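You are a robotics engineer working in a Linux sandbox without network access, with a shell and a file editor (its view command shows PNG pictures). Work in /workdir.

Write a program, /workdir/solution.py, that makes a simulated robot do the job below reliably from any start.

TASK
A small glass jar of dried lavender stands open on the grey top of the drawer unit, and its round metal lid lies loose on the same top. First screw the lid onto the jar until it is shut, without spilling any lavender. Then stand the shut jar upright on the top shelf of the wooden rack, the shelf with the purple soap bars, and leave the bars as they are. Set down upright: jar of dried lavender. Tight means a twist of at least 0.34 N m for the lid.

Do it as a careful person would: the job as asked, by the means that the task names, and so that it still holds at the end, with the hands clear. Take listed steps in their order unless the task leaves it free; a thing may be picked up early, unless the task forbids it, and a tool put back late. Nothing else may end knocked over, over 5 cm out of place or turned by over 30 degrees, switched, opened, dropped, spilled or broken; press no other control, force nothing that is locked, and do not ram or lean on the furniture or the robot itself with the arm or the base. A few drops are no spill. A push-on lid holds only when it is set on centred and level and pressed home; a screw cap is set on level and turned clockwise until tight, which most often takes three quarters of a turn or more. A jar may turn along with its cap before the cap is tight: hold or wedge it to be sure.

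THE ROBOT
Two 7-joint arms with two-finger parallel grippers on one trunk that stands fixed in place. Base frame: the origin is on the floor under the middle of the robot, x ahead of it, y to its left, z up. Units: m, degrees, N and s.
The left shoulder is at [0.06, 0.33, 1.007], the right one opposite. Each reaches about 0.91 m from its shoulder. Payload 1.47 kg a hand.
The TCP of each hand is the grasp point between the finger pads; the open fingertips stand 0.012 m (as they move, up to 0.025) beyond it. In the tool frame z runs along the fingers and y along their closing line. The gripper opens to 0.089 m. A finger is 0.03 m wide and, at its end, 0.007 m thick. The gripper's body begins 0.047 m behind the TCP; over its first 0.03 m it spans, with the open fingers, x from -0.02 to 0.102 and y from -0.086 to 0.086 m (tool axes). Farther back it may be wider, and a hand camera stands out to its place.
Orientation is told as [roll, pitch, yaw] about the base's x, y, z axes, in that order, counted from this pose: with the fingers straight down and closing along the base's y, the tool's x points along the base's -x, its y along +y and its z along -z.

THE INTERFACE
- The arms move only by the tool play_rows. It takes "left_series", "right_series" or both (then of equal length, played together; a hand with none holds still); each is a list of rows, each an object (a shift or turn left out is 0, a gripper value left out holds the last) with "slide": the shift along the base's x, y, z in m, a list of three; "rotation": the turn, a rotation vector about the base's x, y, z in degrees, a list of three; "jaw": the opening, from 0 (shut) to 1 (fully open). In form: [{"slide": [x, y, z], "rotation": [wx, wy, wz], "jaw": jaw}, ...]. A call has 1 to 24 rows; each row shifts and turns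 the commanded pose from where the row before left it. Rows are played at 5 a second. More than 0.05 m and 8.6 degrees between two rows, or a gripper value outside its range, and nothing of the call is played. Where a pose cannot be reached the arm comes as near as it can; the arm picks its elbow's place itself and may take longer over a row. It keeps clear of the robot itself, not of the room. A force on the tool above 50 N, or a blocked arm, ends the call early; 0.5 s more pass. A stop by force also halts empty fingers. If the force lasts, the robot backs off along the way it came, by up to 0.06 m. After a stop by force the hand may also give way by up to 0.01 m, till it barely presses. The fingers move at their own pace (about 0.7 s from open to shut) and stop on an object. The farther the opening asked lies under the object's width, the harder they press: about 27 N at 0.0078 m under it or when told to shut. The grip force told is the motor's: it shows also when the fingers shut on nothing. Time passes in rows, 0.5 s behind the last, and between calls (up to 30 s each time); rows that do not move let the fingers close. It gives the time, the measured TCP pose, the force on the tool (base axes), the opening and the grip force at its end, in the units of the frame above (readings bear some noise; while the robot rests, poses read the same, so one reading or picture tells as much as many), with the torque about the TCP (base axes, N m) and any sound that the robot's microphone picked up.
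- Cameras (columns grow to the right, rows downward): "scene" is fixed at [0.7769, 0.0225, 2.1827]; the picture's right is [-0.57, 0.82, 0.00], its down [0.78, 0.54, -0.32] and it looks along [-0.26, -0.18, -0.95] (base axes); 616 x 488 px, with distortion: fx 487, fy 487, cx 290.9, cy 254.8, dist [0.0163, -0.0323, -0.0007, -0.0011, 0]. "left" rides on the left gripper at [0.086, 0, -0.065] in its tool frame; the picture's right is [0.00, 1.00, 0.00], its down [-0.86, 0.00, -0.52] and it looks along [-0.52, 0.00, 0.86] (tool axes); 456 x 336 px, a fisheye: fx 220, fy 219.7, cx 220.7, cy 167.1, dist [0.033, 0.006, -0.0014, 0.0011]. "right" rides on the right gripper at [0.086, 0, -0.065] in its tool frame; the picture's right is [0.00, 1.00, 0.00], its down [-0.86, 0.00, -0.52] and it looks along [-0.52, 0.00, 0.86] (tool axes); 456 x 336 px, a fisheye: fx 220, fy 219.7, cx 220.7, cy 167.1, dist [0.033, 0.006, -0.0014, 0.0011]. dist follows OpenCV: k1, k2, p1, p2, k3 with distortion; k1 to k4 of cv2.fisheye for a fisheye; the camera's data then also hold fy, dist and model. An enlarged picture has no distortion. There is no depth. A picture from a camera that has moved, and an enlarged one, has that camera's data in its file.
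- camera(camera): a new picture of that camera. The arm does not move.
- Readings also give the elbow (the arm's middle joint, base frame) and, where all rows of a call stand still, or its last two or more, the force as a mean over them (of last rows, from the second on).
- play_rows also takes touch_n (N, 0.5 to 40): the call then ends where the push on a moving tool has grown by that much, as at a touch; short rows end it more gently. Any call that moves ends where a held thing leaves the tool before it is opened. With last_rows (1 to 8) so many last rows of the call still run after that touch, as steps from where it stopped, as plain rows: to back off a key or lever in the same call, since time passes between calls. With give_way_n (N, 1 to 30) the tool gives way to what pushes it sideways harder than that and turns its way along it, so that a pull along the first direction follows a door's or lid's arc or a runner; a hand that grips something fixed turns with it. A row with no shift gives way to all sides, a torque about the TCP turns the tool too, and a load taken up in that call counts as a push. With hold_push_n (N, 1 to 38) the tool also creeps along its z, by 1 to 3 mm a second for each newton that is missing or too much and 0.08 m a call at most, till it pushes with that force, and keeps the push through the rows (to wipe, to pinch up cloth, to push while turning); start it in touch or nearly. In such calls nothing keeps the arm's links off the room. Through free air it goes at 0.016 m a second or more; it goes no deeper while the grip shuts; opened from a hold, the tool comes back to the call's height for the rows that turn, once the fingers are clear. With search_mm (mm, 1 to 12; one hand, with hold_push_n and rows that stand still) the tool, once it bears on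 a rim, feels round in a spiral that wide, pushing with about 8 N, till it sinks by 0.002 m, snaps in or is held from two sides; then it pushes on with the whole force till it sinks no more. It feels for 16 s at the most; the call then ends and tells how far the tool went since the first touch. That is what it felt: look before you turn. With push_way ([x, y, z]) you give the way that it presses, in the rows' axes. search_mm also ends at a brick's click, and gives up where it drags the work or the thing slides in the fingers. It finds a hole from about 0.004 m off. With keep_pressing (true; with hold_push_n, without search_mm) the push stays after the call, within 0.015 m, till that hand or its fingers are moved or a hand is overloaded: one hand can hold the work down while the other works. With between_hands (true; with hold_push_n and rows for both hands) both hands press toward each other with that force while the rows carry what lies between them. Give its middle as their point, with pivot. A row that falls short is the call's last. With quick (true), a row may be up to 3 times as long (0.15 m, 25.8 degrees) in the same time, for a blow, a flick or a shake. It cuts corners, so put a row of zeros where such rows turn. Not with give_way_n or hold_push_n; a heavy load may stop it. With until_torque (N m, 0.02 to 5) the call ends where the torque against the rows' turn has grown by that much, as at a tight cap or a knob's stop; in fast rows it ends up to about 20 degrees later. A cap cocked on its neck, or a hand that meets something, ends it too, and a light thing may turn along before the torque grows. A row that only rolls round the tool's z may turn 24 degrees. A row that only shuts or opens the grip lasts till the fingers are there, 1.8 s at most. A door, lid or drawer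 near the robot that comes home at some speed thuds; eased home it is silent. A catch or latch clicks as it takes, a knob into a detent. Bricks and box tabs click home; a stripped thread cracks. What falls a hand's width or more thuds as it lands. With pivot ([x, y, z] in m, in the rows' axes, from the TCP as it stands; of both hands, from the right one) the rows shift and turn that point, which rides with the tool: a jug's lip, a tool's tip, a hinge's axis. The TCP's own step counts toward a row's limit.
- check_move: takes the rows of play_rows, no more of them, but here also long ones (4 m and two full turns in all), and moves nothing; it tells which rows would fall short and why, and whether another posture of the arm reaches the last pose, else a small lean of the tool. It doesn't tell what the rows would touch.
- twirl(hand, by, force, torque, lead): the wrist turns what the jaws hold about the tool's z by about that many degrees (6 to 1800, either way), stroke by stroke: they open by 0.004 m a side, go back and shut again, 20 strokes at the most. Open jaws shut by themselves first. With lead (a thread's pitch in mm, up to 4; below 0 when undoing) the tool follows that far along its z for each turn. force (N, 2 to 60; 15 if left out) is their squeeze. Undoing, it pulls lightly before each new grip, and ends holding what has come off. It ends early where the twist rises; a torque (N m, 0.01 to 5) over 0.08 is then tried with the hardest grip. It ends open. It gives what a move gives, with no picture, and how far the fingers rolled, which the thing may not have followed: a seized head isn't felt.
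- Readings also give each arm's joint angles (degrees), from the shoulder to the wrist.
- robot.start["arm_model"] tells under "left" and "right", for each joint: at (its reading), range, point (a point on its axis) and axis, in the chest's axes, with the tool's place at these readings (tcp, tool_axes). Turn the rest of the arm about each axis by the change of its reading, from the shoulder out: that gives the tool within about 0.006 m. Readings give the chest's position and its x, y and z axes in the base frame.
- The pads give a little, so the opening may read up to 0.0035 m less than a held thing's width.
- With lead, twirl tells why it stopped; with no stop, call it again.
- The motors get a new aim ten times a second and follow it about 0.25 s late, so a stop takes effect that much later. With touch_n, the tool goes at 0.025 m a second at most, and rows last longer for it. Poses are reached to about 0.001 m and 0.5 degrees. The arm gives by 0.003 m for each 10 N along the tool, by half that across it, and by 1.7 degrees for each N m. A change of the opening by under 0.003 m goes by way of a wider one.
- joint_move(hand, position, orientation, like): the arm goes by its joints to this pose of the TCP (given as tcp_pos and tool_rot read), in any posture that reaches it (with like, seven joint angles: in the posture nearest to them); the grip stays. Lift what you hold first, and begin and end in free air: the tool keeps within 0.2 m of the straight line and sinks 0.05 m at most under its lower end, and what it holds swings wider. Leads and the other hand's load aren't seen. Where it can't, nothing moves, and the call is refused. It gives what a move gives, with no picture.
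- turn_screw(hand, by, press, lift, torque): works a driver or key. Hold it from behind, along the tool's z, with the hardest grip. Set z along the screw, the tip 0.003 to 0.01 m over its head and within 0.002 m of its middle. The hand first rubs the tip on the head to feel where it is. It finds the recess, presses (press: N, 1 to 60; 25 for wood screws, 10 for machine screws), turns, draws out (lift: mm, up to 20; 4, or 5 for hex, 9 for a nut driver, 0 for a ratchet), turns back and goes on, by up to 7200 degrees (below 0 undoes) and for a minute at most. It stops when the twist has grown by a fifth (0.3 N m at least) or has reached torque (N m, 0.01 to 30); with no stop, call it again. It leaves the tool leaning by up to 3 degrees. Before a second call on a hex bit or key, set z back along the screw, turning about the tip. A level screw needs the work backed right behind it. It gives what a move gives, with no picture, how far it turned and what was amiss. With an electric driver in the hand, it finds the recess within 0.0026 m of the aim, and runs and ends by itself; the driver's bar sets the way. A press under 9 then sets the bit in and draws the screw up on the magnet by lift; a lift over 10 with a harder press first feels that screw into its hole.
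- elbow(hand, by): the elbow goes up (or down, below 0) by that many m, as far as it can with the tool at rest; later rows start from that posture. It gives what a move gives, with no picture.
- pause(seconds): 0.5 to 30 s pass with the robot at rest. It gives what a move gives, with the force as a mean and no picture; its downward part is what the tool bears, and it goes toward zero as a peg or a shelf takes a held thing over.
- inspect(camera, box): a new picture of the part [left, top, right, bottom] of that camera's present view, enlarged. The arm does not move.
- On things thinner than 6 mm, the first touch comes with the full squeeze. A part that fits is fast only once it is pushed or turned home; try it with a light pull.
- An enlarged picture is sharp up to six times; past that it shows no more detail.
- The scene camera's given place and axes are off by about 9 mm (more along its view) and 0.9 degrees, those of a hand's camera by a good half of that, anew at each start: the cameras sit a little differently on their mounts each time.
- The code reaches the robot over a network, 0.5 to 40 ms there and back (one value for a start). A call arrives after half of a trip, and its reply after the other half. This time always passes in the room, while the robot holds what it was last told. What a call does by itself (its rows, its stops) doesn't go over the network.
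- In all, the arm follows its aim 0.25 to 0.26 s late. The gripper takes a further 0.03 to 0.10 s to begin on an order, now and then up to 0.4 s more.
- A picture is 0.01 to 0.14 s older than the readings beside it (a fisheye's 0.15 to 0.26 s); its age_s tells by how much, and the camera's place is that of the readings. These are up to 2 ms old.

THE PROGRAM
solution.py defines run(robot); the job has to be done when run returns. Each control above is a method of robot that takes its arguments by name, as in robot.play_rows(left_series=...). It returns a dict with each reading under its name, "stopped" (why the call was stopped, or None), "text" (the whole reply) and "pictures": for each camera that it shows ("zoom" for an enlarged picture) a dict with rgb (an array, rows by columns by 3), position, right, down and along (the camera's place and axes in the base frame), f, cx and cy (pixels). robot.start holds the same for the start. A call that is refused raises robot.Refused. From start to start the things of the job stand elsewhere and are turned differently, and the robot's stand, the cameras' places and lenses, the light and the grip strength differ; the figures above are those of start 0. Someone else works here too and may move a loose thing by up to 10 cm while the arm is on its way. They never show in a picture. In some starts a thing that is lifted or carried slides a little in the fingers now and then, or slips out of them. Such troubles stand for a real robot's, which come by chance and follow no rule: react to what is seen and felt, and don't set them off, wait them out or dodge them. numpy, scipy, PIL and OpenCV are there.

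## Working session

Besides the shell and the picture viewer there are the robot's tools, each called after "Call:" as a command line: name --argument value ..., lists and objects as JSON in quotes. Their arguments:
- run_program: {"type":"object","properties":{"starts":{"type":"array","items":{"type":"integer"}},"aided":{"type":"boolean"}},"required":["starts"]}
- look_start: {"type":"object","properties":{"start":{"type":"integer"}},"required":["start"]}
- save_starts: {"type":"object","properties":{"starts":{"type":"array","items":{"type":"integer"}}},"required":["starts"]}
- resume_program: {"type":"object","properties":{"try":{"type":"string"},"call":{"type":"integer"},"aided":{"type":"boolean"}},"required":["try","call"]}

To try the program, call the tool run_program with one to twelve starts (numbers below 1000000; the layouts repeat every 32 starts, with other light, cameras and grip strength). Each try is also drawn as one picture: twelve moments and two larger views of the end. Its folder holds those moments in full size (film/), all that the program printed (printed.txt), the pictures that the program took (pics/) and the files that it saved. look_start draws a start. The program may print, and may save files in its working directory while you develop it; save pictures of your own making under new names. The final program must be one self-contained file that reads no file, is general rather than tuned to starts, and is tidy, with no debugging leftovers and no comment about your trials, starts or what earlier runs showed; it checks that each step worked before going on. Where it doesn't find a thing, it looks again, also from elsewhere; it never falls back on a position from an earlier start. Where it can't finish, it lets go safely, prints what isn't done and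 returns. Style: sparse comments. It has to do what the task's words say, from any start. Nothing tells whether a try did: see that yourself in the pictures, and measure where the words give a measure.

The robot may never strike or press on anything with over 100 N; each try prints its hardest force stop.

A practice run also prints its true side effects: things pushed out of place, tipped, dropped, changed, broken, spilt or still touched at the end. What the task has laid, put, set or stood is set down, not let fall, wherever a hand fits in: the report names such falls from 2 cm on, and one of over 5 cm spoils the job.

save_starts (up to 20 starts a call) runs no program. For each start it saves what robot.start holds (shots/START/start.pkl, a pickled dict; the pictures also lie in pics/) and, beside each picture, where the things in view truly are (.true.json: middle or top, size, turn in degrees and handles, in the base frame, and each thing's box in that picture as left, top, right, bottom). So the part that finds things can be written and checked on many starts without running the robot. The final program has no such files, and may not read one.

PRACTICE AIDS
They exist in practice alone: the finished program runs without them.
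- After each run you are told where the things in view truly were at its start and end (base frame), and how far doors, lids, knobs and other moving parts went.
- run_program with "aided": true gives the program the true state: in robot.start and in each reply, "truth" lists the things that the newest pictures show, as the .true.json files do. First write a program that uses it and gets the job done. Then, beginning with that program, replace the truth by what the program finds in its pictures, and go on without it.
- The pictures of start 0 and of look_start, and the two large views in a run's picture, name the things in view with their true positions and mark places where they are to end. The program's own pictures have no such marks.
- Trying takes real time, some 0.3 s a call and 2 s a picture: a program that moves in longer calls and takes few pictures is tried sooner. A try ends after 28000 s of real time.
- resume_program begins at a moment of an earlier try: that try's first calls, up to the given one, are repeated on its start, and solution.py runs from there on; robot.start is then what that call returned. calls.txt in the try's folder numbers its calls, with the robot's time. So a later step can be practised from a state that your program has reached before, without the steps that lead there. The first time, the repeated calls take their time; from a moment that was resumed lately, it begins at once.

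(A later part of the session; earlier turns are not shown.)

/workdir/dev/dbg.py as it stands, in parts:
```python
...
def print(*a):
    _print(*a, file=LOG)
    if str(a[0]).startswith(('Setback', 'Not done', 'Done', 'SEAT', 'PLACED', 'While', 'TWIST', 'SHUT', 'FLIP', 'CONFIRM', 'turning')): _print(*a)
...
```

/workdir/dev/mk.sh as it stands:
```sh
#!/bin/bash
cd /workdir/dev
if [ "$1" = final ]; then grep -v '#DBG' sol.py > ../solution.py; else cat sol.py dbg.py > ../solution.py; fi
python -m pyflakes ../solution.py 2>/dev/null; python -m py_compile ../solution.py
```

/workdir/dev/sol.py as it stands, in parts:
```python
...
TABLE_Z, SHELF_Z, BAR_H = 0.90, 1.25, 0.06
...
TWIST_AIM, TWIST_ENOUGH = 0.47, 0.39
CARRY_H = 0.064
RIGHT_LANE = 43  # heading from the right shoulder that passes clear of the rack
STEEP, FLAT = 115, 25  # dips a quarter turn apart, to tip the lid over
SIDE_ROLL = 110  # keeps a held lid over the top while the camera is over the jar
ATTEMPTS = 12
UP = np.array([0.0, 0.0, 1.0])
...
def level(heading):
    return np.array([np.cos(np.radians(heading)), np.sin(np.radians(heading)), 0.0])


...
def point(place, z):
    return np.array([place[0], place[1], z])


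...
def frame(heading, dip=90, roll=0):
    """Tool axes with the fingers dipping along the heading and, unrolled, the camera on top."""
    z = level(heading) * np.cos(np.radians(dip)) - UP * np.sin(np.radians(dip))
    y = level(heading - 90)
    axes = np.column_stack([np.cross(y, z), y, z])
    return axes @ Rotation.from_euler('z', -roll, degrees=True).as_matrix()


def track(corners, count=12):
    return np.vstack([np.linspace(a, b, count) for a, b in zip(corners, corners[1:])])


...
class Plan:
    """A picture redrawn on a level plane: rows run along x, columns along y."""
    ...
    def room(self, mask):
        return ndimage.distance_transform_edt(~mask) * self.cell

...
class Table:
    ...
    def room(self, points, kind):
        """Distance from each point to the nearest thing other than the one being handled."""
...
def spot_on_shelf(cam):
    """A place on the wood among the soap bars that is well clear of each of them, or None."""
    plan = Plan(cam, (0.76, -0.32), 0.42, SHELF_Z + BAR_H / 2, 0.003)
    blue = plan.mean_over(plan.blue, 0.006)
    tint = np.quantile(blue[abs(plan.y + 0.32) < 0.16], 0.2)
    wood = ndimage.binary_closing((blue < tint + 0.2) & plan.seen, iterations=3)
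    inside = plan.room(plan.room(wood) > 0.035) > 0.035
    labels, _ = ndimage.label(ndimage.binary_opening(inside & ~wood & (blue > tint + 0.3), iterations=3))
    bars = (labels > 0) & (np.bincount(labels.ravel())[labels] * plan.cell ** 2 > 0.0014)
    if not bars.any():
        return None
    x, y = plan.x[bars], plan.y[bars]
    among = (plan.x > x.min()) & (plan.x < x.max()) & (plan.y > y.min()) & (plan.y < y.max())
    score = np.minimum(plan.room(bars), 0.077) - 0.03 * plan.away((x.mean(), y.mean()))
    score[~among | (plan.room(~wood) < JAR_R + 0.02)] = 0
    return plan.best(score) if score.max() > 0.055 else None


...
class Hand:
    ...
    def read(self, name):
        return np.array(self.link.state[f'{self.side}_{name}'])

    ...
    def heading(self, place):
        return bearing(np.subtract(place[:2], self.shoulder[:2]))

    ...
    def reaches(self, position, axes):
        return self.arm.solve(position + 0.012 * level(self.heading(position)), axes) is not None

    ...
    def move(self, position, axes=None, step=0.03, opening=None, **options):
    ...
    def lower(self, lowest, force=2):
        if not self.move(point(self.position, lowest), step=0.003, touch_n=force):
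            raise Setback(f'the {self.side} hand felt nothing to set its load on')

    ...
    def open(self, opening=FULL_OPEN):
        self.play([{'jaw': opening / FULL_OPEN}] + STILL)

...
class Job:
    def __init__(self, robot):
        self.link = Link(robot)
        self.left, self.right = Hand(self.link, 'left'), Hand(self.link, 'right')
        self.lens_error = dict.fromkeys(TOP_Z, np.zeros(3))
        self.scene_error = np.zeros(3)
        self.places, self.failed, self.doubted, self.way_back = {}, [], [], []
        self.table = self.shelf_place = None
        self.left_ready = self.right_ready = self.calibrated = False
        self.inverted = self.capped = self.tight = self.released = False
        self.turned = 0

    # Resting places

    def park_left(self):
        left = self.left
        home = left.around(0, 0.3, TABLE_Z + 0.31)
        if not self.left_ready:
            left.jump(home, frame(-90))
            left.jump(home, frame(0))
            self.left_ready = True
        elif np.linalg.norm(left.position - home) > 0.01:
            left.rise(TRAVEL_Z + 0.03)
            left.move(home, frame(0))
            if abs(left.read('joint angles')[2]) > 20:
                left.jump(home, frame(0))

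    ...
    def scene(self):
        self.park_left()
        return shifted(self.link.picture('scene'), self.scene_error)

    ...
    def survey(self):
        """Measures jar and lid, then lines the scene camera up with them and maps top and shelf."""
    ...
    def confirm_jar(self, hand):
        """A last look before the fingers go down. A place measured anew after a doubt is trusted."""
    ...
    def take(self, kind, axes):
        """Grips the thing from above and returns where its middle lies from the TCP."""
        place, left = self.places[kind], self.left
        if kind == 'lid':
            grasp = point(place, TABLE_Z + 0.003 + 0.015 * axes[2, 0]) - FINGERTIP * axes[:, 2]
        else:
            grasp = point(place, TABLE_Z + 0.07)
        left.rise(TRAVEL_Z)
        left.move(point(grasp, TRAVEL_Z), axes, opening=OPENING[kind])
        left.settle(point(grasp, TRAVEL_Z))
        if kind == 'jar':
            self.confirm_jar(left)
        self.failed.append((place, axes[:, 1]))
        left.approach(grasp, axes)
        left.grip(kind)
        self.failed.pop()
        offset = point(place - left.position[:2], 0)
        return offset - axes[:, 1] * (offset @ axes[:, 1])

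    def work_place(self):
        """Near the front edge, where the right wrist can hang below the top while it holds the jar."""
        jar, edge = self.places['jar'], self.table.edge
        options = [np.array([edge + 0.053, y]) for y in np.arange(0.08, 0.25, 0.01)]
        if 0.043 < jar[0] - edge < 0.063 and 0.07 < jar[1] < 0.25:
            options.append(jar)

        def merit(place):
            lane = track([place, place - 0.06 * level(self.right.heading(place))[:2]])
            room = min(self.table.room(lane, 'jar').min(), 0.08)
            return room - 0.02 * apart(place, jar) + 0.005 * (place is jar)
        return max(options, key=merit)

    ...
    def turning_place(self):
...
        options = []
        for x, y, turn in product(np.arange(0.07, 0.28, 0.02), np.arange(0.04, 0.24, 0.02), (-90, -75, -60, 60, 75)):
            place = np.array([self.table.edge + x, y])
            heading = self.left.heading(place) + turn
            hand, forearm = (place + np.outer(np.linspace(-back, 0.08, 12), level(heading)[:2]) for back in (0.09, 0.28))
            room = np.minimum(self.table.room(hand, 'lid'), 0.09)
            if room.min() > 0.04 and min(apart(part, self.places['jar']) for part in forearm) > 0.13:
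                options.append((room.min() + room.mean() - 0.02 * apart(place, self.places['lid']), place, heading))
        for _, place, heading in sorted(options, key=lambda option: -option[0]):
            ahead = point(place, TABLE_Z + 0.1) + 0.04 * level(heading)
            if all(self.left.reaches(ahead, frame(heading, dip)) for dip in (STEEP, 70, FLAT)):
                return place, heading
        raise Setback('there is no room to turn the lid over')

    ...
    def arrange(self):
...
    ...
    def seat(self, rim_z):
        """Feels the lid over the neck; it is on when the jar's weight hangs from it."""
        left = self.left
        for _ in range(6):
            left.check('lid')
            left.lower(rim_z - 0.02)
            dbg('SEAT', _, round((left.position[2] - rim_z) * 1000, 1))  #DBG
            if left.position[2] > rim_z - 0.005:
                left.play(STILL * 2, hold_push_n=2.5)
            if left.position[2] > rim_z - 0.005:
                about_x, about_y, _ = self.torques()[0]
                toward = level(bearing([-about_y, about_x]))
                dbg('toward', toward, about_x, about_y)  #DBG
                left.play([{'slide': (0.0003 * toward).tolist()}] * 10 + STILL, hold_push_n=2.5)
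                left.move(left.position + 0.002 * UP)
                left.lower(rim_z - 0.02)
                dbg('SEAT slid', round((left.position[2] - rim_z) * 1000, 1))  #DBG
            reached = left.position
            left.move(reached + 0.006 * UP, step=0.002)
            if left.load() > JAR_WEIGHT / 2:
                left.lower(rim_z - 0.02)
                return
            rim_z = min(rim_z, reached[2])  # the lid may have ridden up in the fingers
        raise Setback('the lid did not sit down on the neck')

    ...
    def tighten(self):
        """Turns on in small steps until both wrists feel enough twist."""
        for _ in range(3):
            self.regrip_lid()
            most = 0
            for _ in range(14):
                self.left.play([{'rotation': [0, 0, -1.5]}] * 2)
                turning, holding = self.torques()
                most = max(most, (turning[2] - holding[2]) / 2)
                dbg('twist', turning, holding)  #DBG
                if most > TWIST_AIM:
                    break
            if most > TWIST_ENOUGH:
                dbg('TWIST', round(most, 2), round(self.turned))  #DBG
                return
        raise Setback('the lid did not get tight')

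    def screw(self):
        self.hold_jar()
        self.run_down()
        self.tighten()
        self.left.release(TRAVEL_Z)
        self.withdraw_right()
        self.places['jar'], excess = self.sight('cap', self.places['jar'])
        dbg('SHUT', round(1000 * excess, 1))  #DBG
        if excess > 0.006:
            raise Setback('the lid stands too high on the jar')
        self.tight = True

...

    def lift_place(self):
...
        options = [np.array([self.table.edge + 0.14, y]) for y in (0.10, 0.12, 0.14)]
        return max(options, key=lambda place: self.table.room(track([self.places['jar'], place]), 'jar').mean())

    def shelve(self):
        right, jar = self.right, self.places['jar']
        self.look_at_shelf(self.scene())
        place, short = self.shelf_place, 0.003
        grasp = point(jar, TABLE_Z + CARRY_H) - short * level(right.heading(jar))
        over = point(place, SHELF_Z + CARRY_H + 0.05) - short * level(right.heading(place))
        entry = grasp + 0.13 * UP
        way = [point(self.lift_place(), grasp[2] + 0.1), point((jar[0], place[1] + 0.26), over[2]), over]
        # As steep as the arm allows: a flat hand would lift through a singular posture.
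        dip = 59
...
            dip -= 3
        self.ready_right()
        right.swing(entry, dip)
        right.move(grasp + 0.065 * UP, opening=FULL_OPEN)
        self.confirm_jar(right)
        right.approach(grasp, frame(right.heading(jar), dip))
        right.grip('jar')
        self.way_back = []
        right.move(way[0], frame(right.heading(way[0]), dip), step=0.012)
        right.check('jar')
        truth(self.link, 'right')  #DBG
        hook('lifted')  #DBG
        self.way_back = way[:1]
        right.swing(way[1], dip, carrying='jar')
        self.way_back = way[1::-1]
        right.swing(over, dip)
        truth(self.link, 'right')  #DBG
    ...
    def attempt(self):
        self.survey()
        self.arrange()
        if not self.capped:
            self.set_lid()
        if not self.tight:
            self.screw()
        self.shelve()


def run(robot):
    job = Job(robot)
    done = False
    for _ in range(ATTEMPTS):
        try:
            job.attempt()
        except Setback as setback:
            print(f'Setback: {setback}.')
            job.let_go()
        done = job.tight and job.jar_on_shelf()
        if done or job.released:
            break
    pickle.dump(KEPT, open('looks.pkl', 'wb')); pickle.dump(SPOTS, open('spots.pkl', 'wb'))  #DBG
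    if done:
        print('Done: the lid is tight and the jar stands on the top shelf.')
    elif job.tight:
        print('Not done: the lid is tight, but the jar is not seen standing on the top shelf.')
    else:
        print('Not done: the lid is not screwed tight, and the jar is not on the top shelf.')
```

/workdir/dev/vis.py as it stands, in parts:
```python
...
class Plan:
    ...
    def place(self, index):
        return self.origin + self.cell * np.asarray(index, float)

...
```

```bash
cd /workdir/runs; grep -h SHUT 0[23]*/printed.txt | awk '{print $2}' | sort -n | uniq -c | tr '\n' ';'; echo; grep -B14 -A10 "felt nothing" 038_start344/log.txt | cut -c1-165 | grep -v "spot\|T jar"; grep -B4 SHUT 038_start344/log.txt | cut -c1-150; grep calibrate 038_start344/log.txt; ls 038_start332/pics/*right.png 038_start357/pics/*right.png | head -12
```

```text
      1 -4.0;      3 -2.7;      7 -2.0;      2 -1.4;      9 -1.3;      2 -0.7;      6 0.0;     10 0.7;      9 1.3;      3 2.0;      2 2.6;      1 3.3;      1 4.5;
114 p l 149.3 [0.6031, 0.031, 0.9255] [0.2, 0.0, 166.0] [  5  36  34  80 -20  70  26] w 0.0789 0.2 [0.01, 0.09, 0.22] [0.01, -0.01, 0.03]
115 p l 150.6 [0.6031, 0.031, 0.9256] [0.2, 0.0, 166.0] [  5  36  34  80 -20  70  26] w 0.0569 28.4 [-0.03, -0.12, 0.07] [0.0, -0.02, -0.02]
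116 p l 153.1 [0.6033, 0.0301, 1.039] [0.2, 0.0, 166.1] [  9  35  33  62 -18  88  24] w 0.0569 27.9 [-0.47, 0.12, 0.26] [0.03, -0.02, -0.03]
117 p l 156.9 [0.4644, 0.1536, 1.0388] [-0.4, 0.3, -84.2] [ -3  -8  25 113   3  75 117] w 0.0569 27.4 [0.12, 0.25, 0.07] [-0.03, 0.0, 0.0]
   fit jar [0.4555 0.2321] [0.4551 0.2303] 0.0228 0.9
      T lid [0.464, 0.155, 1.026] yaw 18.0 tilt 1 [1.018, 1.034]
120 p l 159.1 [0.4547, 0.231, 1.0394] [0.1, -0.3, -125.0] [ -3 -14  15 120   4  74  66] w 0.0565 26.5 [-0.28, 0.08, 0.23] [0.01, -0.02, 0.0]
121 p l 160.2 [0.4549, 0.2301, 1.0307] [0.3, 0.1, -125.5] [ -2 -14  15 121   4  73  65] w 0.0565 26.7 [-0.02, -0.12, -0.51] [-0.02, -0.02, -0.01]
122 p l 161.3 [0.4555, 0.2301, 1.0252] [-0.3, -0.2, -125.0] [ -2 -14  15 121   4  73  66] w 0.0565 26.5 [0.19, -0.18, -0.5] [-0.01, -0.02, -0.04]
      T lid [0.456, 0.231, 1.02] yaw -23.0 tilt 1 [1.012, 1.028]
124 p l 164.1 [0.4552, 0.2301, 0.9986] [-0.3, -0.2, -125.0] [ -2 -13  15 125   4  68  66] w 0.0565 26.3 [0.48, 0.11, -0.25] [-0.01, 0.02, 0.0]
Setback: the left hand felt nothing to set its load on.
125 p l 165.6 [0.4552, 0.23, 1.0407] [-0.3, -0.2, -125.0] [ -2 -14  15 119   4  75  66] w 0.0565 26.5 [-0.42, 0.25, -0.08] [0.02, 0.03, 0.01]
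127 p l 170.1 [0.5886, 0.048, 1.0395] [0.0, 0.1, -125.0] [ 12  27  22  71 -10  84  89] w 0.0565 26.6 [0.32, 0.16, 0.24] [0.0, -0.01, -0.01]
128 p l 175.4 [0.5886, 0.0478, 0.9682] [0.0, 0.1, -125.0] [ 10  27  24  83 -12  72  90] w 0.0565 27.1 [0.2, -0.2, 0.3] [-0.01, 0.02, -0.01]
129 p l 179.3 [0.5881, 0.0475, 0.9221] [0.0, 0.1, -125.0] [ 10  29  24  88 -12  66  91] w 0.0565 26.6 [0.4, 0.1, 1.3] [0.0, 0.02, -0.03]
   > stopped in row 17 (left hand): the force on the tool changed by as much as was asked; the commanded pose now lies on the row's line, as far along as the tool go
130 p l 180.7 [0.5881, 0.0475, 0.9221] [0.0, 0.1, -125.0] [ 10  29  24  88 -12  66  91] w 0.0683 0.0 [0.37, 0.0, 0.18] [-0.03, -0.03, 0.01]
131 p l 183.2 [0.588, 0.0473, 1.0396] [0.0, 0.1, -125.0] [ 12  27  24  71 -11  84  89] w 0.0683 0.0 [-0.09, -0.01, 0.1] [0.0, 0.0, 0.0]
132 p l 184.5 [0.588, 0.0473, 1.0395] [0.0, 0.1, -125.0] [ 12  27  24  71 -11  84  89] w 0.0885 0.0 [0.06, -0.19, 0.07] [-0.06, 0.0, 0.05]
133 p l 186.0 [0.5884, 0.0474, 1.0699] [0.0, 0.1, -125.0] [ 13  28  23  64 -11  90  89] w 0.0885 0.0 [-0.24, -0.09, -0.13] [0.0, -0.02, 0.0]
134 p l 189.6 [0.3592, 0.3311, 1.2098] [-0.2, -0.1, 179.9] [ -6 -27   4 102   2 105  -2] w 0.0885 0.0 [-0.26, 0.56, 0.2] [-0.02, 0.05, -0.01]
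   spot cap [0.4558 0.2312] 0.059
   fit cap [0.4558 0.2312] [0.4567 0.2302] 0.0293 0.89
      T jar [0.456, 0.229, 0.946] yaw -157.0 tilt 0 [0.9, 0.993]
      T lid [0.456, 0.229, 0.989] yaw 140.0 tilt 0 [0.982, 0.997]
SHUT 4.5
calibrate [603.6615  30.5503   1.7933  -1.2002] [-0.0913 -0.0625 -0.0199 -0.1074  0.1112  0.1699]
calibrate [455.2989 230.4986   0.2626  -0.2224] [ 0.1284 -0.028  -0.2249 -0.0609  0.0965  0.0889]
calibrate [455.8589 231.1015  -0.5132   0.105 ] [ 0.0134  0.0352  0.0079 -0.0666 -0.0213  0.0314]
038_start332/pics/000_right.png
038_start332/pics/040_right.png
038_start332/pics/235_right.png
038_start332/pics/241_right.png
038_start332/pics/256_right.png
038_start332/pics/291_right.png
038_start332/pics/297_right.png
038_start332/pics/305_right.png
038_start332/pics/329_right.png
038_start332/pics/364_right.png
038_start332/pics/369_right.png
038_start332/pics/379_right.png
```

```bash
cd /workdir/dev; cat ev_inv.py | head -20; cat > t_shelf.py <<'E'
import pickle,numpy as np,json,glob,sys
from PIL import Image
src=''.join(l for l in open('sol.py') if '#DBG' not in l or 'self.rgb' in l); exec(src)
def load(png):
    d=json.load(open(png[:-4]+'.json')); d={k:(np.array(v) if isinstance(v,list) else v) for k,v in d.items()}
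    d['rgb']=np.array(Image.open(png).convert('RGB')); return d
rows=[]
for d in sorted(glob.glob('../runs/038*')):
    cam=load(sorted(glob.glob(d+'/pics/*right.png'))[1])
    plan=Plan(cam,(0.76,-0.32),0.42,SHELF_Z+BAR_H/2,0.003)
    print(d,cam['position'],spot_on_shelf(cam))
    a=cv2.resize(cam['rgb'],(381,281)); b=(plan.rgb*plan.seen[...,None]).astype(np.uint8)[::-1,::-1]
    rows.append(np.hstack([a,b]))
Image.fromarray(np.vstack([np.hstack(rows[:2]),np.hstack(rows[2:])])).save('t.png')
E
python t_shelf.py
```

```text
import pickle,sys,glob,json,numpy as np
exec('\n'.join(l for l in open('sol.py').read().split('\n') if '#DBG' not in l or 'self.rgb' in l))
from PIL import Image
np.set_printoptions(precision=3,suppress=True)
def load(f):
    j=json.load(open(f[:-4]+'.json')); cam={k:(np.array(v) if isinstance(v,list) and k!='dist' else v) for k,v in j.items()}
    cam['rgb']=np.array(Image.open(f).convert('RGB')); return cam
def ds(plan,radius):
    slopes=[plan.slopes(plan.light,0.0015)]
    rays=[]
    for heading in range(0,360,15):
        c,s,_=level(heading)
        falls=[-(c*x+s*y)-1.5*abs(c*y-s*x) for x,y in slopes]
        shift=np.rint(-np.array([c,s])*radius/plan.cell).astype(int)
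        rays.append(np.roll(ndimage.maximum_filter(np.max(falls,axis=0),3),shift,(0,1)))
    inner=radius-0.009
    variance=plan.mean_over(plan.light**2,inner)-plan.mean_over(plan.light,inner)**2
    grey=(plan.mean_over(plan.light,0.02)>-0.6)&(plan.mean_over(plan.blue,0.02)<0.05)
    return np.sort(rays,axis=0)[2:12].mean(axis=0)*(variance<0.12**2)*plan.seen*grey
if __name__=='__main__':
../runs/038_start332 [ 0.4596 -0.2613  1.5265] None
../runs/038_start338 [ 0.5042 -0.2614  1.5267] None
../runs/038_start344 [ 0.4584 -0.2602  1.5269] None
../runs/038_start357 [ 0.6553 -0.2615  1.526 ] None
```

View /workdir/dev/t.png

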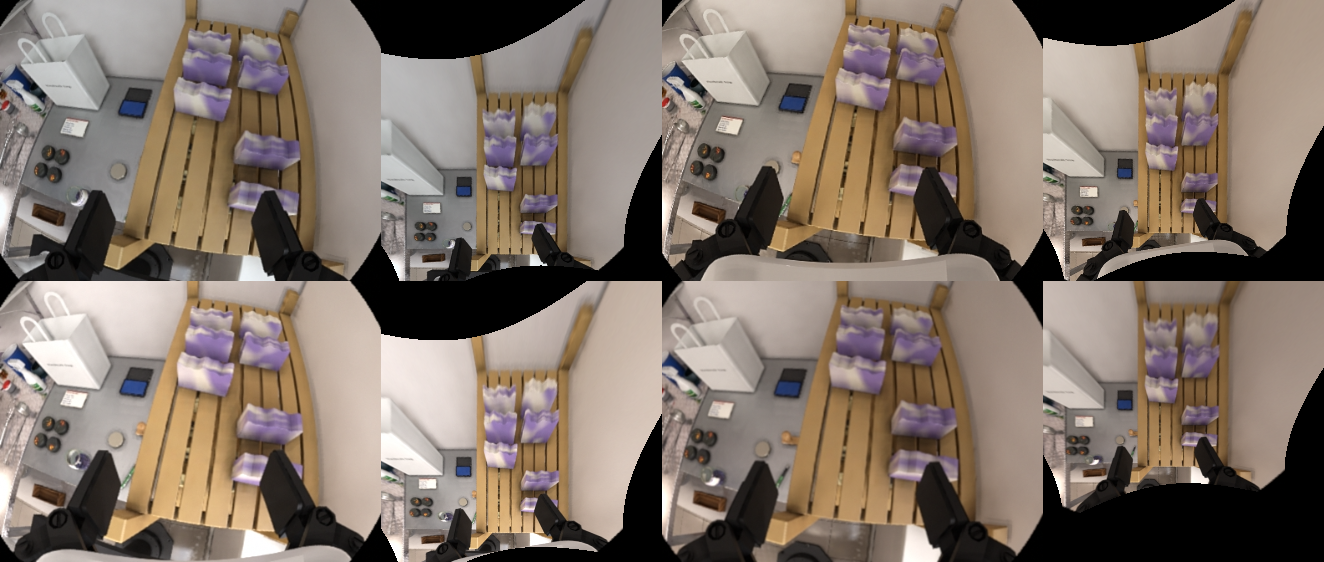

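```bash
cd /workdir/dev; cp sol.py sol_old.py; python - <<'E'
s=open('sol.py').read()
def rep(a,b):
    global s
    assert s.count(a)==1,(a,s.count(a))
    s=s.replace(a,b)
rep("inside = plan.room(plan.room(wood) > 0.035) > 0.035","inside = ndimage.binary_fill_holes(plan.room(plan.room(wood) > 0.035) > 0.035)")
s=s.replace("left.lower(rim_z - 0.02)","left.lower(lowest)")
rep("""        left = self.left
        for _ in range(6):
""","""        left, lowest = self.left, rim_z - 0.028
        for _ in range(6):
""")
rep("if excess > 0.006:","if excess > 0.007:")
rep("ATTEMPTS = 12","ATTEMPTS = 16")
rep("""        if kind == 'jar':
            self.confirm_jar(left)""","""        if kind == 'jar' and not self.capped:
            self.confirm_jar(left)""")
rep("""        jar, edge = self.places['jar'], self.table.edge
""","""        jar, edge = self.places['jar'], self.table.edge
        if (self.tight and 0.043 < jar[0] - edge < 0.17 and 0.07 < jar[1] < 0.25 and self.table.room([jar], 'jar') > 0.06
                and self.right.reaches(point(jar, TABLE_Z + 0.2), frame(self.right.heading(jar), 35))):
            return jar
""")
rep("point((jar[0], place[1] + 0.26), over[2])","point((self.table.edge + 0.053, place[1] + 0.26), over[2])")
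open('sol.py','w').write(s)
E
python t_shelf.py; cat > t_shelf2.py <<'E'
import glob,json,numpy as np
from PIL import Image
def mod(f):
    g={}; exec(''.join(l for l in open(f) if '#DBG' not in l),g); return g
A,B=mod('sol_old.py'),mod('sol.py')
def load(png):
    d=json.load(open(png[:-4]+'.json')); d={k:(np.array(v) if isinstance(v,list) else v) for k,v in d.items()}
    d['rgb']=np.array(Image.open(png).convert('RGB')); return d
n=0
for d in sorted(glob.glob('../runs/0[23]*')):
    fs=sorted(glob.glob(d+'/pics/*scene.png'))
    for f in fs[2:4]:
        cam=load(f); a,b=A['spot_on_shelf'](cam),B['spot_on_shelf'](cam); n+=1
        if (a is None) or (b is None) or np.abs(a-b).max()>0.004: print(f,a,b)
print(n)
E
python t_shelf2.py
```

```text
../runs/038_start332 [ 0.4596 -0.2613  1.5265] [ 0.535 -0.248]
../runs/038_start338 [ 0.5042 -0.2614  1.5267] [ 0.598 -0.245]
../runs/038_start344 [ 0.4584 -0.2602  1.5269] [ 0.547 -0.251]
../runs/038_start357 [ 0.6553 -0.2615  1.526 ] [ 0.748 -0.239]
137
```

```bash
cd /workdir/dev; python - <<'E'
s=open('sol.py').read()
def rep(a,b):
    global s
    assert s.count(a)==1,(a,s.count(a))
    s=s.replace(a,b)
rep("""        self.turned = 0

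    # Resting""","""        self.turned = self.twist = 0

    # Resting""")
rep("""            most = 0
""","""            self.twist = 0
""")
rep("most = max(most, (turning[2] - holding[2]) / 2)","self.twist = max(self.twist, (turning[2] - holding[2]) / 2)")
rep("if most > TWIST_AIM:","if self.twist > TWIST_AIM:")
rep("if most > TWIST_ENOUGH:","if self.twist > TWIST_ENOUGH:")
rep("round(most, 2)","round(self.twist, 2)")
rep("print('Done: the lid is tight and the jar stands on the top shelf.')","print(f'Done: the lid is tight ({job.twist:.2f} N m) and the jar stands on the top shelf.')")
rep("""        if (self.tight and 0.043 < jar[0] - edge < 0.17 and 0.07 < jar[1] < 0.25 and self.table.room([jar], 'jar') > 0.06
                and self.right.reaches(point(jar, TABLE_Z + 0.2), frame(self.right.heading(jar), 35))):
            return jar
        options = [np.array([edge + 0.053, y]) for y in np.arange(0.08, 0.25, 0.01)]
        if 0.043 < jar[0] - edge < 0.063 and 0.07 < jar[1] < 0.25:
            options.append(jar)
""","""        options = [np.array([edge + WORK_INSET, y]) for y in np.arange(0.08, 0.25, 0.01)]
        if abs(jar[0] - edge - WORK_INSET) < 0.01 and 0.07 < jar[1] < 0.25:
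            options.append(jar)
""")
rep("point((self.table.edge + 0.053, place[1] + 0.26), over[2])","beside")
rep("""        entry = grasp + 0.13 * UP
""","""        beside = point((self.table.edge + WORK_INSET, place[1] + 0.26), over[2])
        entry = grasp + 0.13 * UP
""")
rep("CARRY_H = 0.064\n","CARRY_H, WORK_INSET = 0.064, 0.053\n")
rep("""    def lift_place(self):
""","""    def ready_to_shelve(self):
        jar, right = self.places['jar'], self.right
        return (self.tight and 0.04 < jar[0] - self.table.edge < 0.17 and 0.07 < jar[1] < 0.25
                and self.table.room([jar], 'jar').min() > 0.06
                and right.reaches(point(jar, TABLE_Z + 0.2), frame(right.heading(jar), 35)))

    def lift_place(self):
""")
rep("""        self.survey()
        self.arrange()
""","""        self.survey()
        if not self.ready_to_shelve():
            self.arrange()
""")
rep("""            hand, forearm = (place + np.outer(np.linspace(-back, 0.08, 12), level(heading)[:2]) for back in (0.09, 0.28))
""","""            along = level(heading)[:2]
            hand, forearm = (track([place - back * along, place + 0.08 * along]) for back in (0.09, 0.28))
""")
rep("""        while dip > 26 and not all(right.reaches(p + 0.01 * UP, frame(right.heading(p), dip)) for p in [entry, *way]):
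""","""        while dip > 26 and not all(right.reaches(p + 0.01 * UP, frame(right.heading(p), dip)) for p in (entry, *way)):
""")
rep("right.move(way[0], frame(right.heading(way[0]), dip), step=0.012)","right.move(way[0], frame(right.heading(way[0]), dip), step=0.01)")
open('sol.py','w').write(s)
E
./mk.sh final; awk 'length>120' ../solution.py; sed -n '/# Fetching/,$p' ../solution.py | sed -n '95,460p'
```

```text
        for place in (corner, goal):
            left.check(kind)
            if left.move(point(place, height) - offset, axes, step=0.012, touch_n=2.5):
                raise Setback(f'the {kind} slipped or touched something while it was carried')
        left.check(kind)
        left.lower(rest - 0.008)
        left.release(TRAVEL_Z)
        self.places[kind] = goal

    def turning_place(self):
        """A place and a heading with room and reach for the left hand to lean both ways."""
        options = []
        for x, y, turn in product(np.arange(0.07, 0.28, 0.02), np.arange(0.04, 0.24, 0.02), (-90, -75, -60, 60, 75)):
            place = np.array([self.table.edge + x, y])
            heading = self.left.heading(place) + turn
            along = level(heading)[:2]
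            hand, forearm = (track([place - back * along, place + 0.08 * along]) for back in (0.09, 0.28))
            room = np.minimum(self.table.room(hand, 'lid'), 0.09)
            if room.min() > 0.04 and min(apart(part, self.places['jar']) for part in forearm) > 0.13:
                options.append((room.min() + room.mean() - 0.02 * apart(place, self.places['lid']), place, heading))
        for _, place, heading in sorted(options, key=lambda option: -option[0]):
            ahead = point(place, TABLE_Z + 0.1) + 0.04 * level(heading)
            if all(self.left.reaches(ahead, frame(heading, dip)) for dip in (STEEP, 70, FLAT)):
                return place, heading
        raise Setback('there is no room to turn the lid over')

    def tip_lid(self, flat):
        left = self.left
        left.grip('lid')
        left.rise(TABLE_Z + 0.06)
        left.move(left.position, flat)
        left.check('lid')
        left.lower(TABLE_Z + 0.008, force=1.5)
        left.open(0.066)

    def turn_lid_over(self):
        """Tips the lid onto its edge, takes a new grip with the pads kept beside it, and tips it on."""
        left, (place, heading) = self.left, self.turning_place()
        if apart(place, self.places['lid']) > 0.005:
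            self.shift('lid', place)
            place, _ = self.sight('lid', place)
        steep, flat = frame(heading, STEEP), frame(heading, FLAT)
        # The lid's middle in tool axes for either grip: the fingers just clear the top while the lid lies flat.
        first, second = ([0.015 * side, 0, FINGERTIP] + axes.T @ (0.0045 * UP - 0.008 * level(heading))
                         for axes, side in ((steep, 1), (flat, -1)))
        grasp = point(place, TABLE_Z + LID_H / 2) - steep @ first
        left.move(point(grasp, TRAVEL_Z), steep, opening=OPENING['lid'])
        left.approach(grasp, steep)
        self.tip_lid(flat)
        middle = left.position + flat @ first
        for dip, held in zip(np.linspace(FLAT, STEEP, 5)[1:], np.linspace(first, second, 5)[1:]):
            left.move(middle - frame(heading, dip) @ held, frame(heading, dip))
        self.tip_lid(flat)
        middle = left.position + flat @ second
        left.rise(TRAVEL_Z)
        left.move(left.position, frame(heading))
        self.places['lid'], _ = self.sight('lid', middle[:2])

    def arrange(self):
        """Gets the jar to where the right hand can hold it, and the lid top up and within upright reach."""
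        goal = self.work_place()
        if goal is not self.places['jar']:
            self.shift('jar', goal)
        if self.capped:
            self.places['jar'], _ = self.sight('cap', goal)
        else:
            self.places['jar'] = self.calibrate('jar', goal, (0, SIDE_ROLL / 2, SIDE_ROLL))
        if apart(self.places['jar'], goal) > 0.01:
            raise Setback('the jar is not at the work place')
        if not self.capped and self.inverted:
            self.turn_lid_over()
        if not self.capped and self.grasp_axes('lid', (90,)) is None:
            self.shift('lid', self.lid_place())

    # Shutting

    def set_lid(self):
        left, expected = self.left, self.places['jar']
        self.places['lid'], _ = self.sight('lid', self.places['lid'])
        axes = self.grasp_axes('lid', (90,))
        if axes is None or self.inverted:
            raise Setback('the lid does not lie ready to be picked up')
        offset = axes.T @ self.take('lid', axes)
        rim_z = left.position[2] + JAR_H
        left.rise(TRAVEL_Z)
        left.check('lid')
        self.places['jar'], _ = self.sight('jar', expected, roll=SIDE_ROLL)
        if apart(self.places['jar'], expected) > 0.01:
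            raise Setback('the jar has been moved')
        axes = frame(self.right.heading(expected))
        over = point(self.places['jar'], rim_z) - axes @ offset
        for z in (TRAVEL_Z, rim_z + 0.012, rim_z + 0.007):
            left.move(point(over, z), axes)
            if np.linalg.norm(point(over, z) - left.position) > 0.01:
                raise Setback('the lid did not get over the jar')
        self.seat(rim_z)
        self.capped = True
        self.places['jar'] = (left.position + axes @ offset)[:2]
        del self.places['lid']

    def seat(self, rim_z):
        """Feels the lid over the neck; it is on when the jar's weight hangs from it."""
        left, lowest = self.left, rim_z - 0.028
        for _ in range(6):
            left.check('lid')
            left.lower(lowest)
            if left.position[2] > rim_z - 0.005:
                left.play(STILL * 2, hold_push_n=2.5)
            if left.position[2] > rim_z - 0.005:
                about_x, about_y, _ = self.torques()[0]
                toward = level(bearing([-about_y, about_x]))
                left.play([{'slide': (0.0003 * toward).tolist()}] * 10 + STILL, hold_push_n=2.5)
                left.move(left.position + 0.002 * UP)
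                left.lower(lowest)
            reached = left.position
            left.move(reached + 0.006 * UP, step=0.002)
            if left.load() > JAR_WEIGHT / 2:
                left.lower(lowest)
                return
            rim_z = min(rim_z, reached[2])  # the lid may have ridden up in the fingers
        raise Setback('the lid did not sit down on the neck')

    def torques(self):
        readings = []
        for _ in range(4):
            self.link.call('pause', seconds=0.5)
            readings.append([self.left.read('ft_torque'), self.right.read('ft_torque')])
        return np.mean(readings, axis=0)

    def hold_jar(self):
        right, jar = self.right, self.places['jar']
        heading = right.heading(jar)
        axes = frame(heading, 8)
        grasp, along = point(jar, TABLE_Z + 0.045) - 0.005 * level(heading), axes[:, 2]
        self.ready_right()
        right.swing(right.around(heading, 0.45, TABLE_Z + 0.18), 20)
        right.swing(grasp - 0.09 * along + 0.02 * UP, 8)
        right.move(grasp - 0.06 * along, axes, opening=FULL_OPEN)
        right.settle(grasp - 0.06 * along)
        right.approach(grasp, axes)
        right.grip('jar')

    def regrip_lid(self):
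        left, jar = self.left, self.places['jar']
        grasp, axes = point(jar, TABLE_Z + SHUT_H + 0.006), frame(self.right.heading(jar) + 50)
        left.open(0.072)
        if apart(left.position, jar) > 0.005:
            left.move(point(jar, TRAVEL_Z), axes)
            left.approach(grasp, axes)
        else:
            left.move(grasp, axes)
            left.settle(grasp)
        left.grip('lid')

    def run_down(self):
        """Turns the lid stroke by stroke, clear of the right hand, until it begins to bind."""
        left, end = self.left, self.right.heading(self.places['jar']) - 50
        for stroke in range(9):
            if stroke or not left.holds('lid'):
                self.regrip_lid()
            begin = bearing(left.axes[:, 0])
            rows = [{'rotation': [0, 0, -5]}] * round((begin - end) / 5)
            snug = left.play(rows, until_torque=0.18, hold_push_n=3)
            self.turned += begin - bearing(left.axes[:, 0])
            self.right.check('jar')
            if snug and self.turned > 120:
                return
        raise Setback('the lid does not run down its thread')

    def tighten(self):
        """Turns on in small steps until both wrists feel enough twist."""
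        for _ in range(3):
            self.regrip_lid()
            self.twist = 0
            for _ in range(14):
                self.left.play([{'rotation': [0, 0, -1.5]}] * 2)
                turning, holding = self.torques()
                self.twist = max(self.twist, (turning[2] - holding[2]) / 2)
                if self.twist > TWIST_AIM:
                    break
            if self.twist > TWIST_ENOUGH:
                return
        raise Setback('the lid did not get tight')

    def screw(self):
        self.hold_jar()
        self.run_down()
        self.tighten()
        self.left.release(TRAVEL_Z)
        self.withdraw_right()
        self.places['jar'], excess = self.sight('cap', self.places['jar'])
        if excess > 0.007:
            raise Setback('the lid stands too high on the jar')
        self.tight = True

    # Shelving

    def ready_to_shelve(self):
        jar, right = self.places['jar'], self.right
        return (self.tight and 0.04 < jar[0] - self.table.edge < 0.17 and 0.07 < jar[1] < 0.25
                and self.table.room([jar], 'jar').min() > 0.06
                and right.reaches(point(jar, TABLE_Z + 0.2), frame(right.heading(jar), 35)))

    def lift_place(self):
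        """A bare place well inside the top, so that the glass is not raised over the edge."""
        options = [np.array([self.table.edge + 0.14, y]) for y in (0.10, 0.12, 0.14)]
        return max(options, key=lambda place: self.table.room(track([self.places['jar'], place]), 'jar').mean())

    def shelve(self):
        right, jar = self.right, self.places['jar']
        self.look_at_shelf(self.scene())
        place, short = self.shelf_place, 0.003
        grasp = point(jar, TABLE_Z + CARRY_H) - short * level(right.heading(jar))
        over = point(place, SHELF_Z + CARRY_H + 0.05) - short * level(right.heading(place))
        beside = point((self.table.edge + WORK_INSET, place[1] + 0.26), over[2])
        entry = grasp + 0.13 * UP
        way = [point(self.lift_place(), grasp[2] + 0.1), beside, over]
        # As steep as the arm allows: a flat hand would lift through a singular posture.
        dip = 59
        while dip > 26 and not all(right.reaches(p + 0.01 * UP, frame(right.heading(p), dip)) for p in (entry, *way)):
            dip -= 3
        self.ready_right()
        right.swing(entry, dip)
        right.move(grasp + 0.065 * UP, opening=FULL_OPEN)
        self.confirm_jar(right)
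        right.approach(grasp, frame(right.heading(jar), dip))
        right.grip('jar')
        self.way_back = []
        right.move(way[0], frame(right.heading(way[0]), dip), step=0.01)
        right.check('jar')
        self.way_back = way[:1]
        right.swing(way[1], dip, carrying='jar')
        self.way_back = way[1::-1]
        right.swing(over, dip)
        if not right.full():
            raise Setback('the jar slipped from the right hand')
        right.lower(SHELF_Z + CARRY_H - 0.015, force=4)
        self.released = True
        right.release(over[2])
        right.move(right.position - 0.07 * level(right.heading(place)) + 0.02 * UP, step=0.01)

    def jar_on_shelf(self):
        return any(shows_jar_on_shelf(self.link.picture(camera), self.shelf_place) for camera in ('scene', 'right'))

    # Setbacks

    def free_left(self):
        left = self.left
        if left.holds('lid') and not self.capped:
            left.rise(TRAVEL_Z)
            self.capped = left.load() > JAR_WEIGHT / 2
            if not self.capped:
                left.move(point(self.lid_place(), TRAVEL_Z), step=0.02)
        if left.full() and not self.right.full():
            with suppress(Setback):
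                left.lower(TABLE_Z + 0.018)
        left.release(TRAVEL_Z)
        left.open()
        self.park_left()

    def free_right(self):
        right = self.right
        if right.full() and right.dip > 15:
            if right.position[2] > SHELF_Z:
                right.rise(SHELF_Z + CARRY_H + 0.05)
            while self.way_back:
                right.swing(self.way_back[0], right.dip)
                del self.way_back[0]
            with suppress(Setback):
                right.lower(TABLE_Z + 0.045, force=3)
            right.release(TRAVEL_Z)
        self.park_right()

    def let_go(self):
        for free in (self.free_left, self.free_right):
            for _ in range(3):
                try:
                    free()
                    break
                except Setback as setback:
                    print(f'While letting go: {setback}.')

    def attempt(self):
        self.survey()
        if not self.ready_to_shelve():
            self.arrange()
        if not self.capped:
            self.set_lid()
        if not self.tight:
            self.screw()
        self.shelve()


def run(robot):
    job = Job(robot)
    done = False
    for _ in range(ATTEMPTS):
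        try:
            job.attempt()
        except Setback as setback:
            print(f'Setback: {setback}.')
            job.let_go()
        done = job.tight and job.jar_on_shelf()
        if done or job.released:
            break
    if done:
        print(f'Done: the lid is tight ({job.twist:.2f} N m) and the jar stands on the top shelf.')
    elif job.tight:
        print('Not done: the lid is tight, but the jar is not seen standing on the top shelf.')
    else:
        print('Not done: the lid is not screwed tight, and the jar is not on the top shelf.')
```

```bash
cd /workdir; ls; wc -l solution.py; cd dev; ls; cat mk.sh; python3 -c "import ast;ast.parse(open('/workdir/solution.py').read());print('ok')"
```

```text
__pycache__
dev
pics
runs
shots
solution.py
start0
1070 solution.py
dbg.py
ev_all.py
ev_cap.py
ev_inv.py
exp_tip.py
final_v4.py
kin.py
lib0.py
lib1.py
ls_spots.py
mk.sh
mont.py
rect.py
sc0.png
sc1.png
sc2.png
sc3.png
sc4.png
sc5.png
sg.py
sm.py
sol.py
sol_old.py
sol_v1.py
sol_v2.py
sol_v3.py
sol_v4.py
summ.py
t.png
t2.png
t_reach.py
t_shelf.py
t_shelf2.py
tf.py
tk.py
tl.py
tr.py
ts.py
tv.py
v2.py
v_cap.py
vh.py
vis.py
vl.py
vs.py
vw.py
#!/bin/bash
cd /workdir/dev
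if [ "$1" = final ]; then grep -v '#DBG' sol.py > ../solution.py; else cat sol.py dbg.py > ../solution.py; fi
python -m pyflakes ../solution.py 2>/dev/null; python -m py_compile ../solution.py
ok
```

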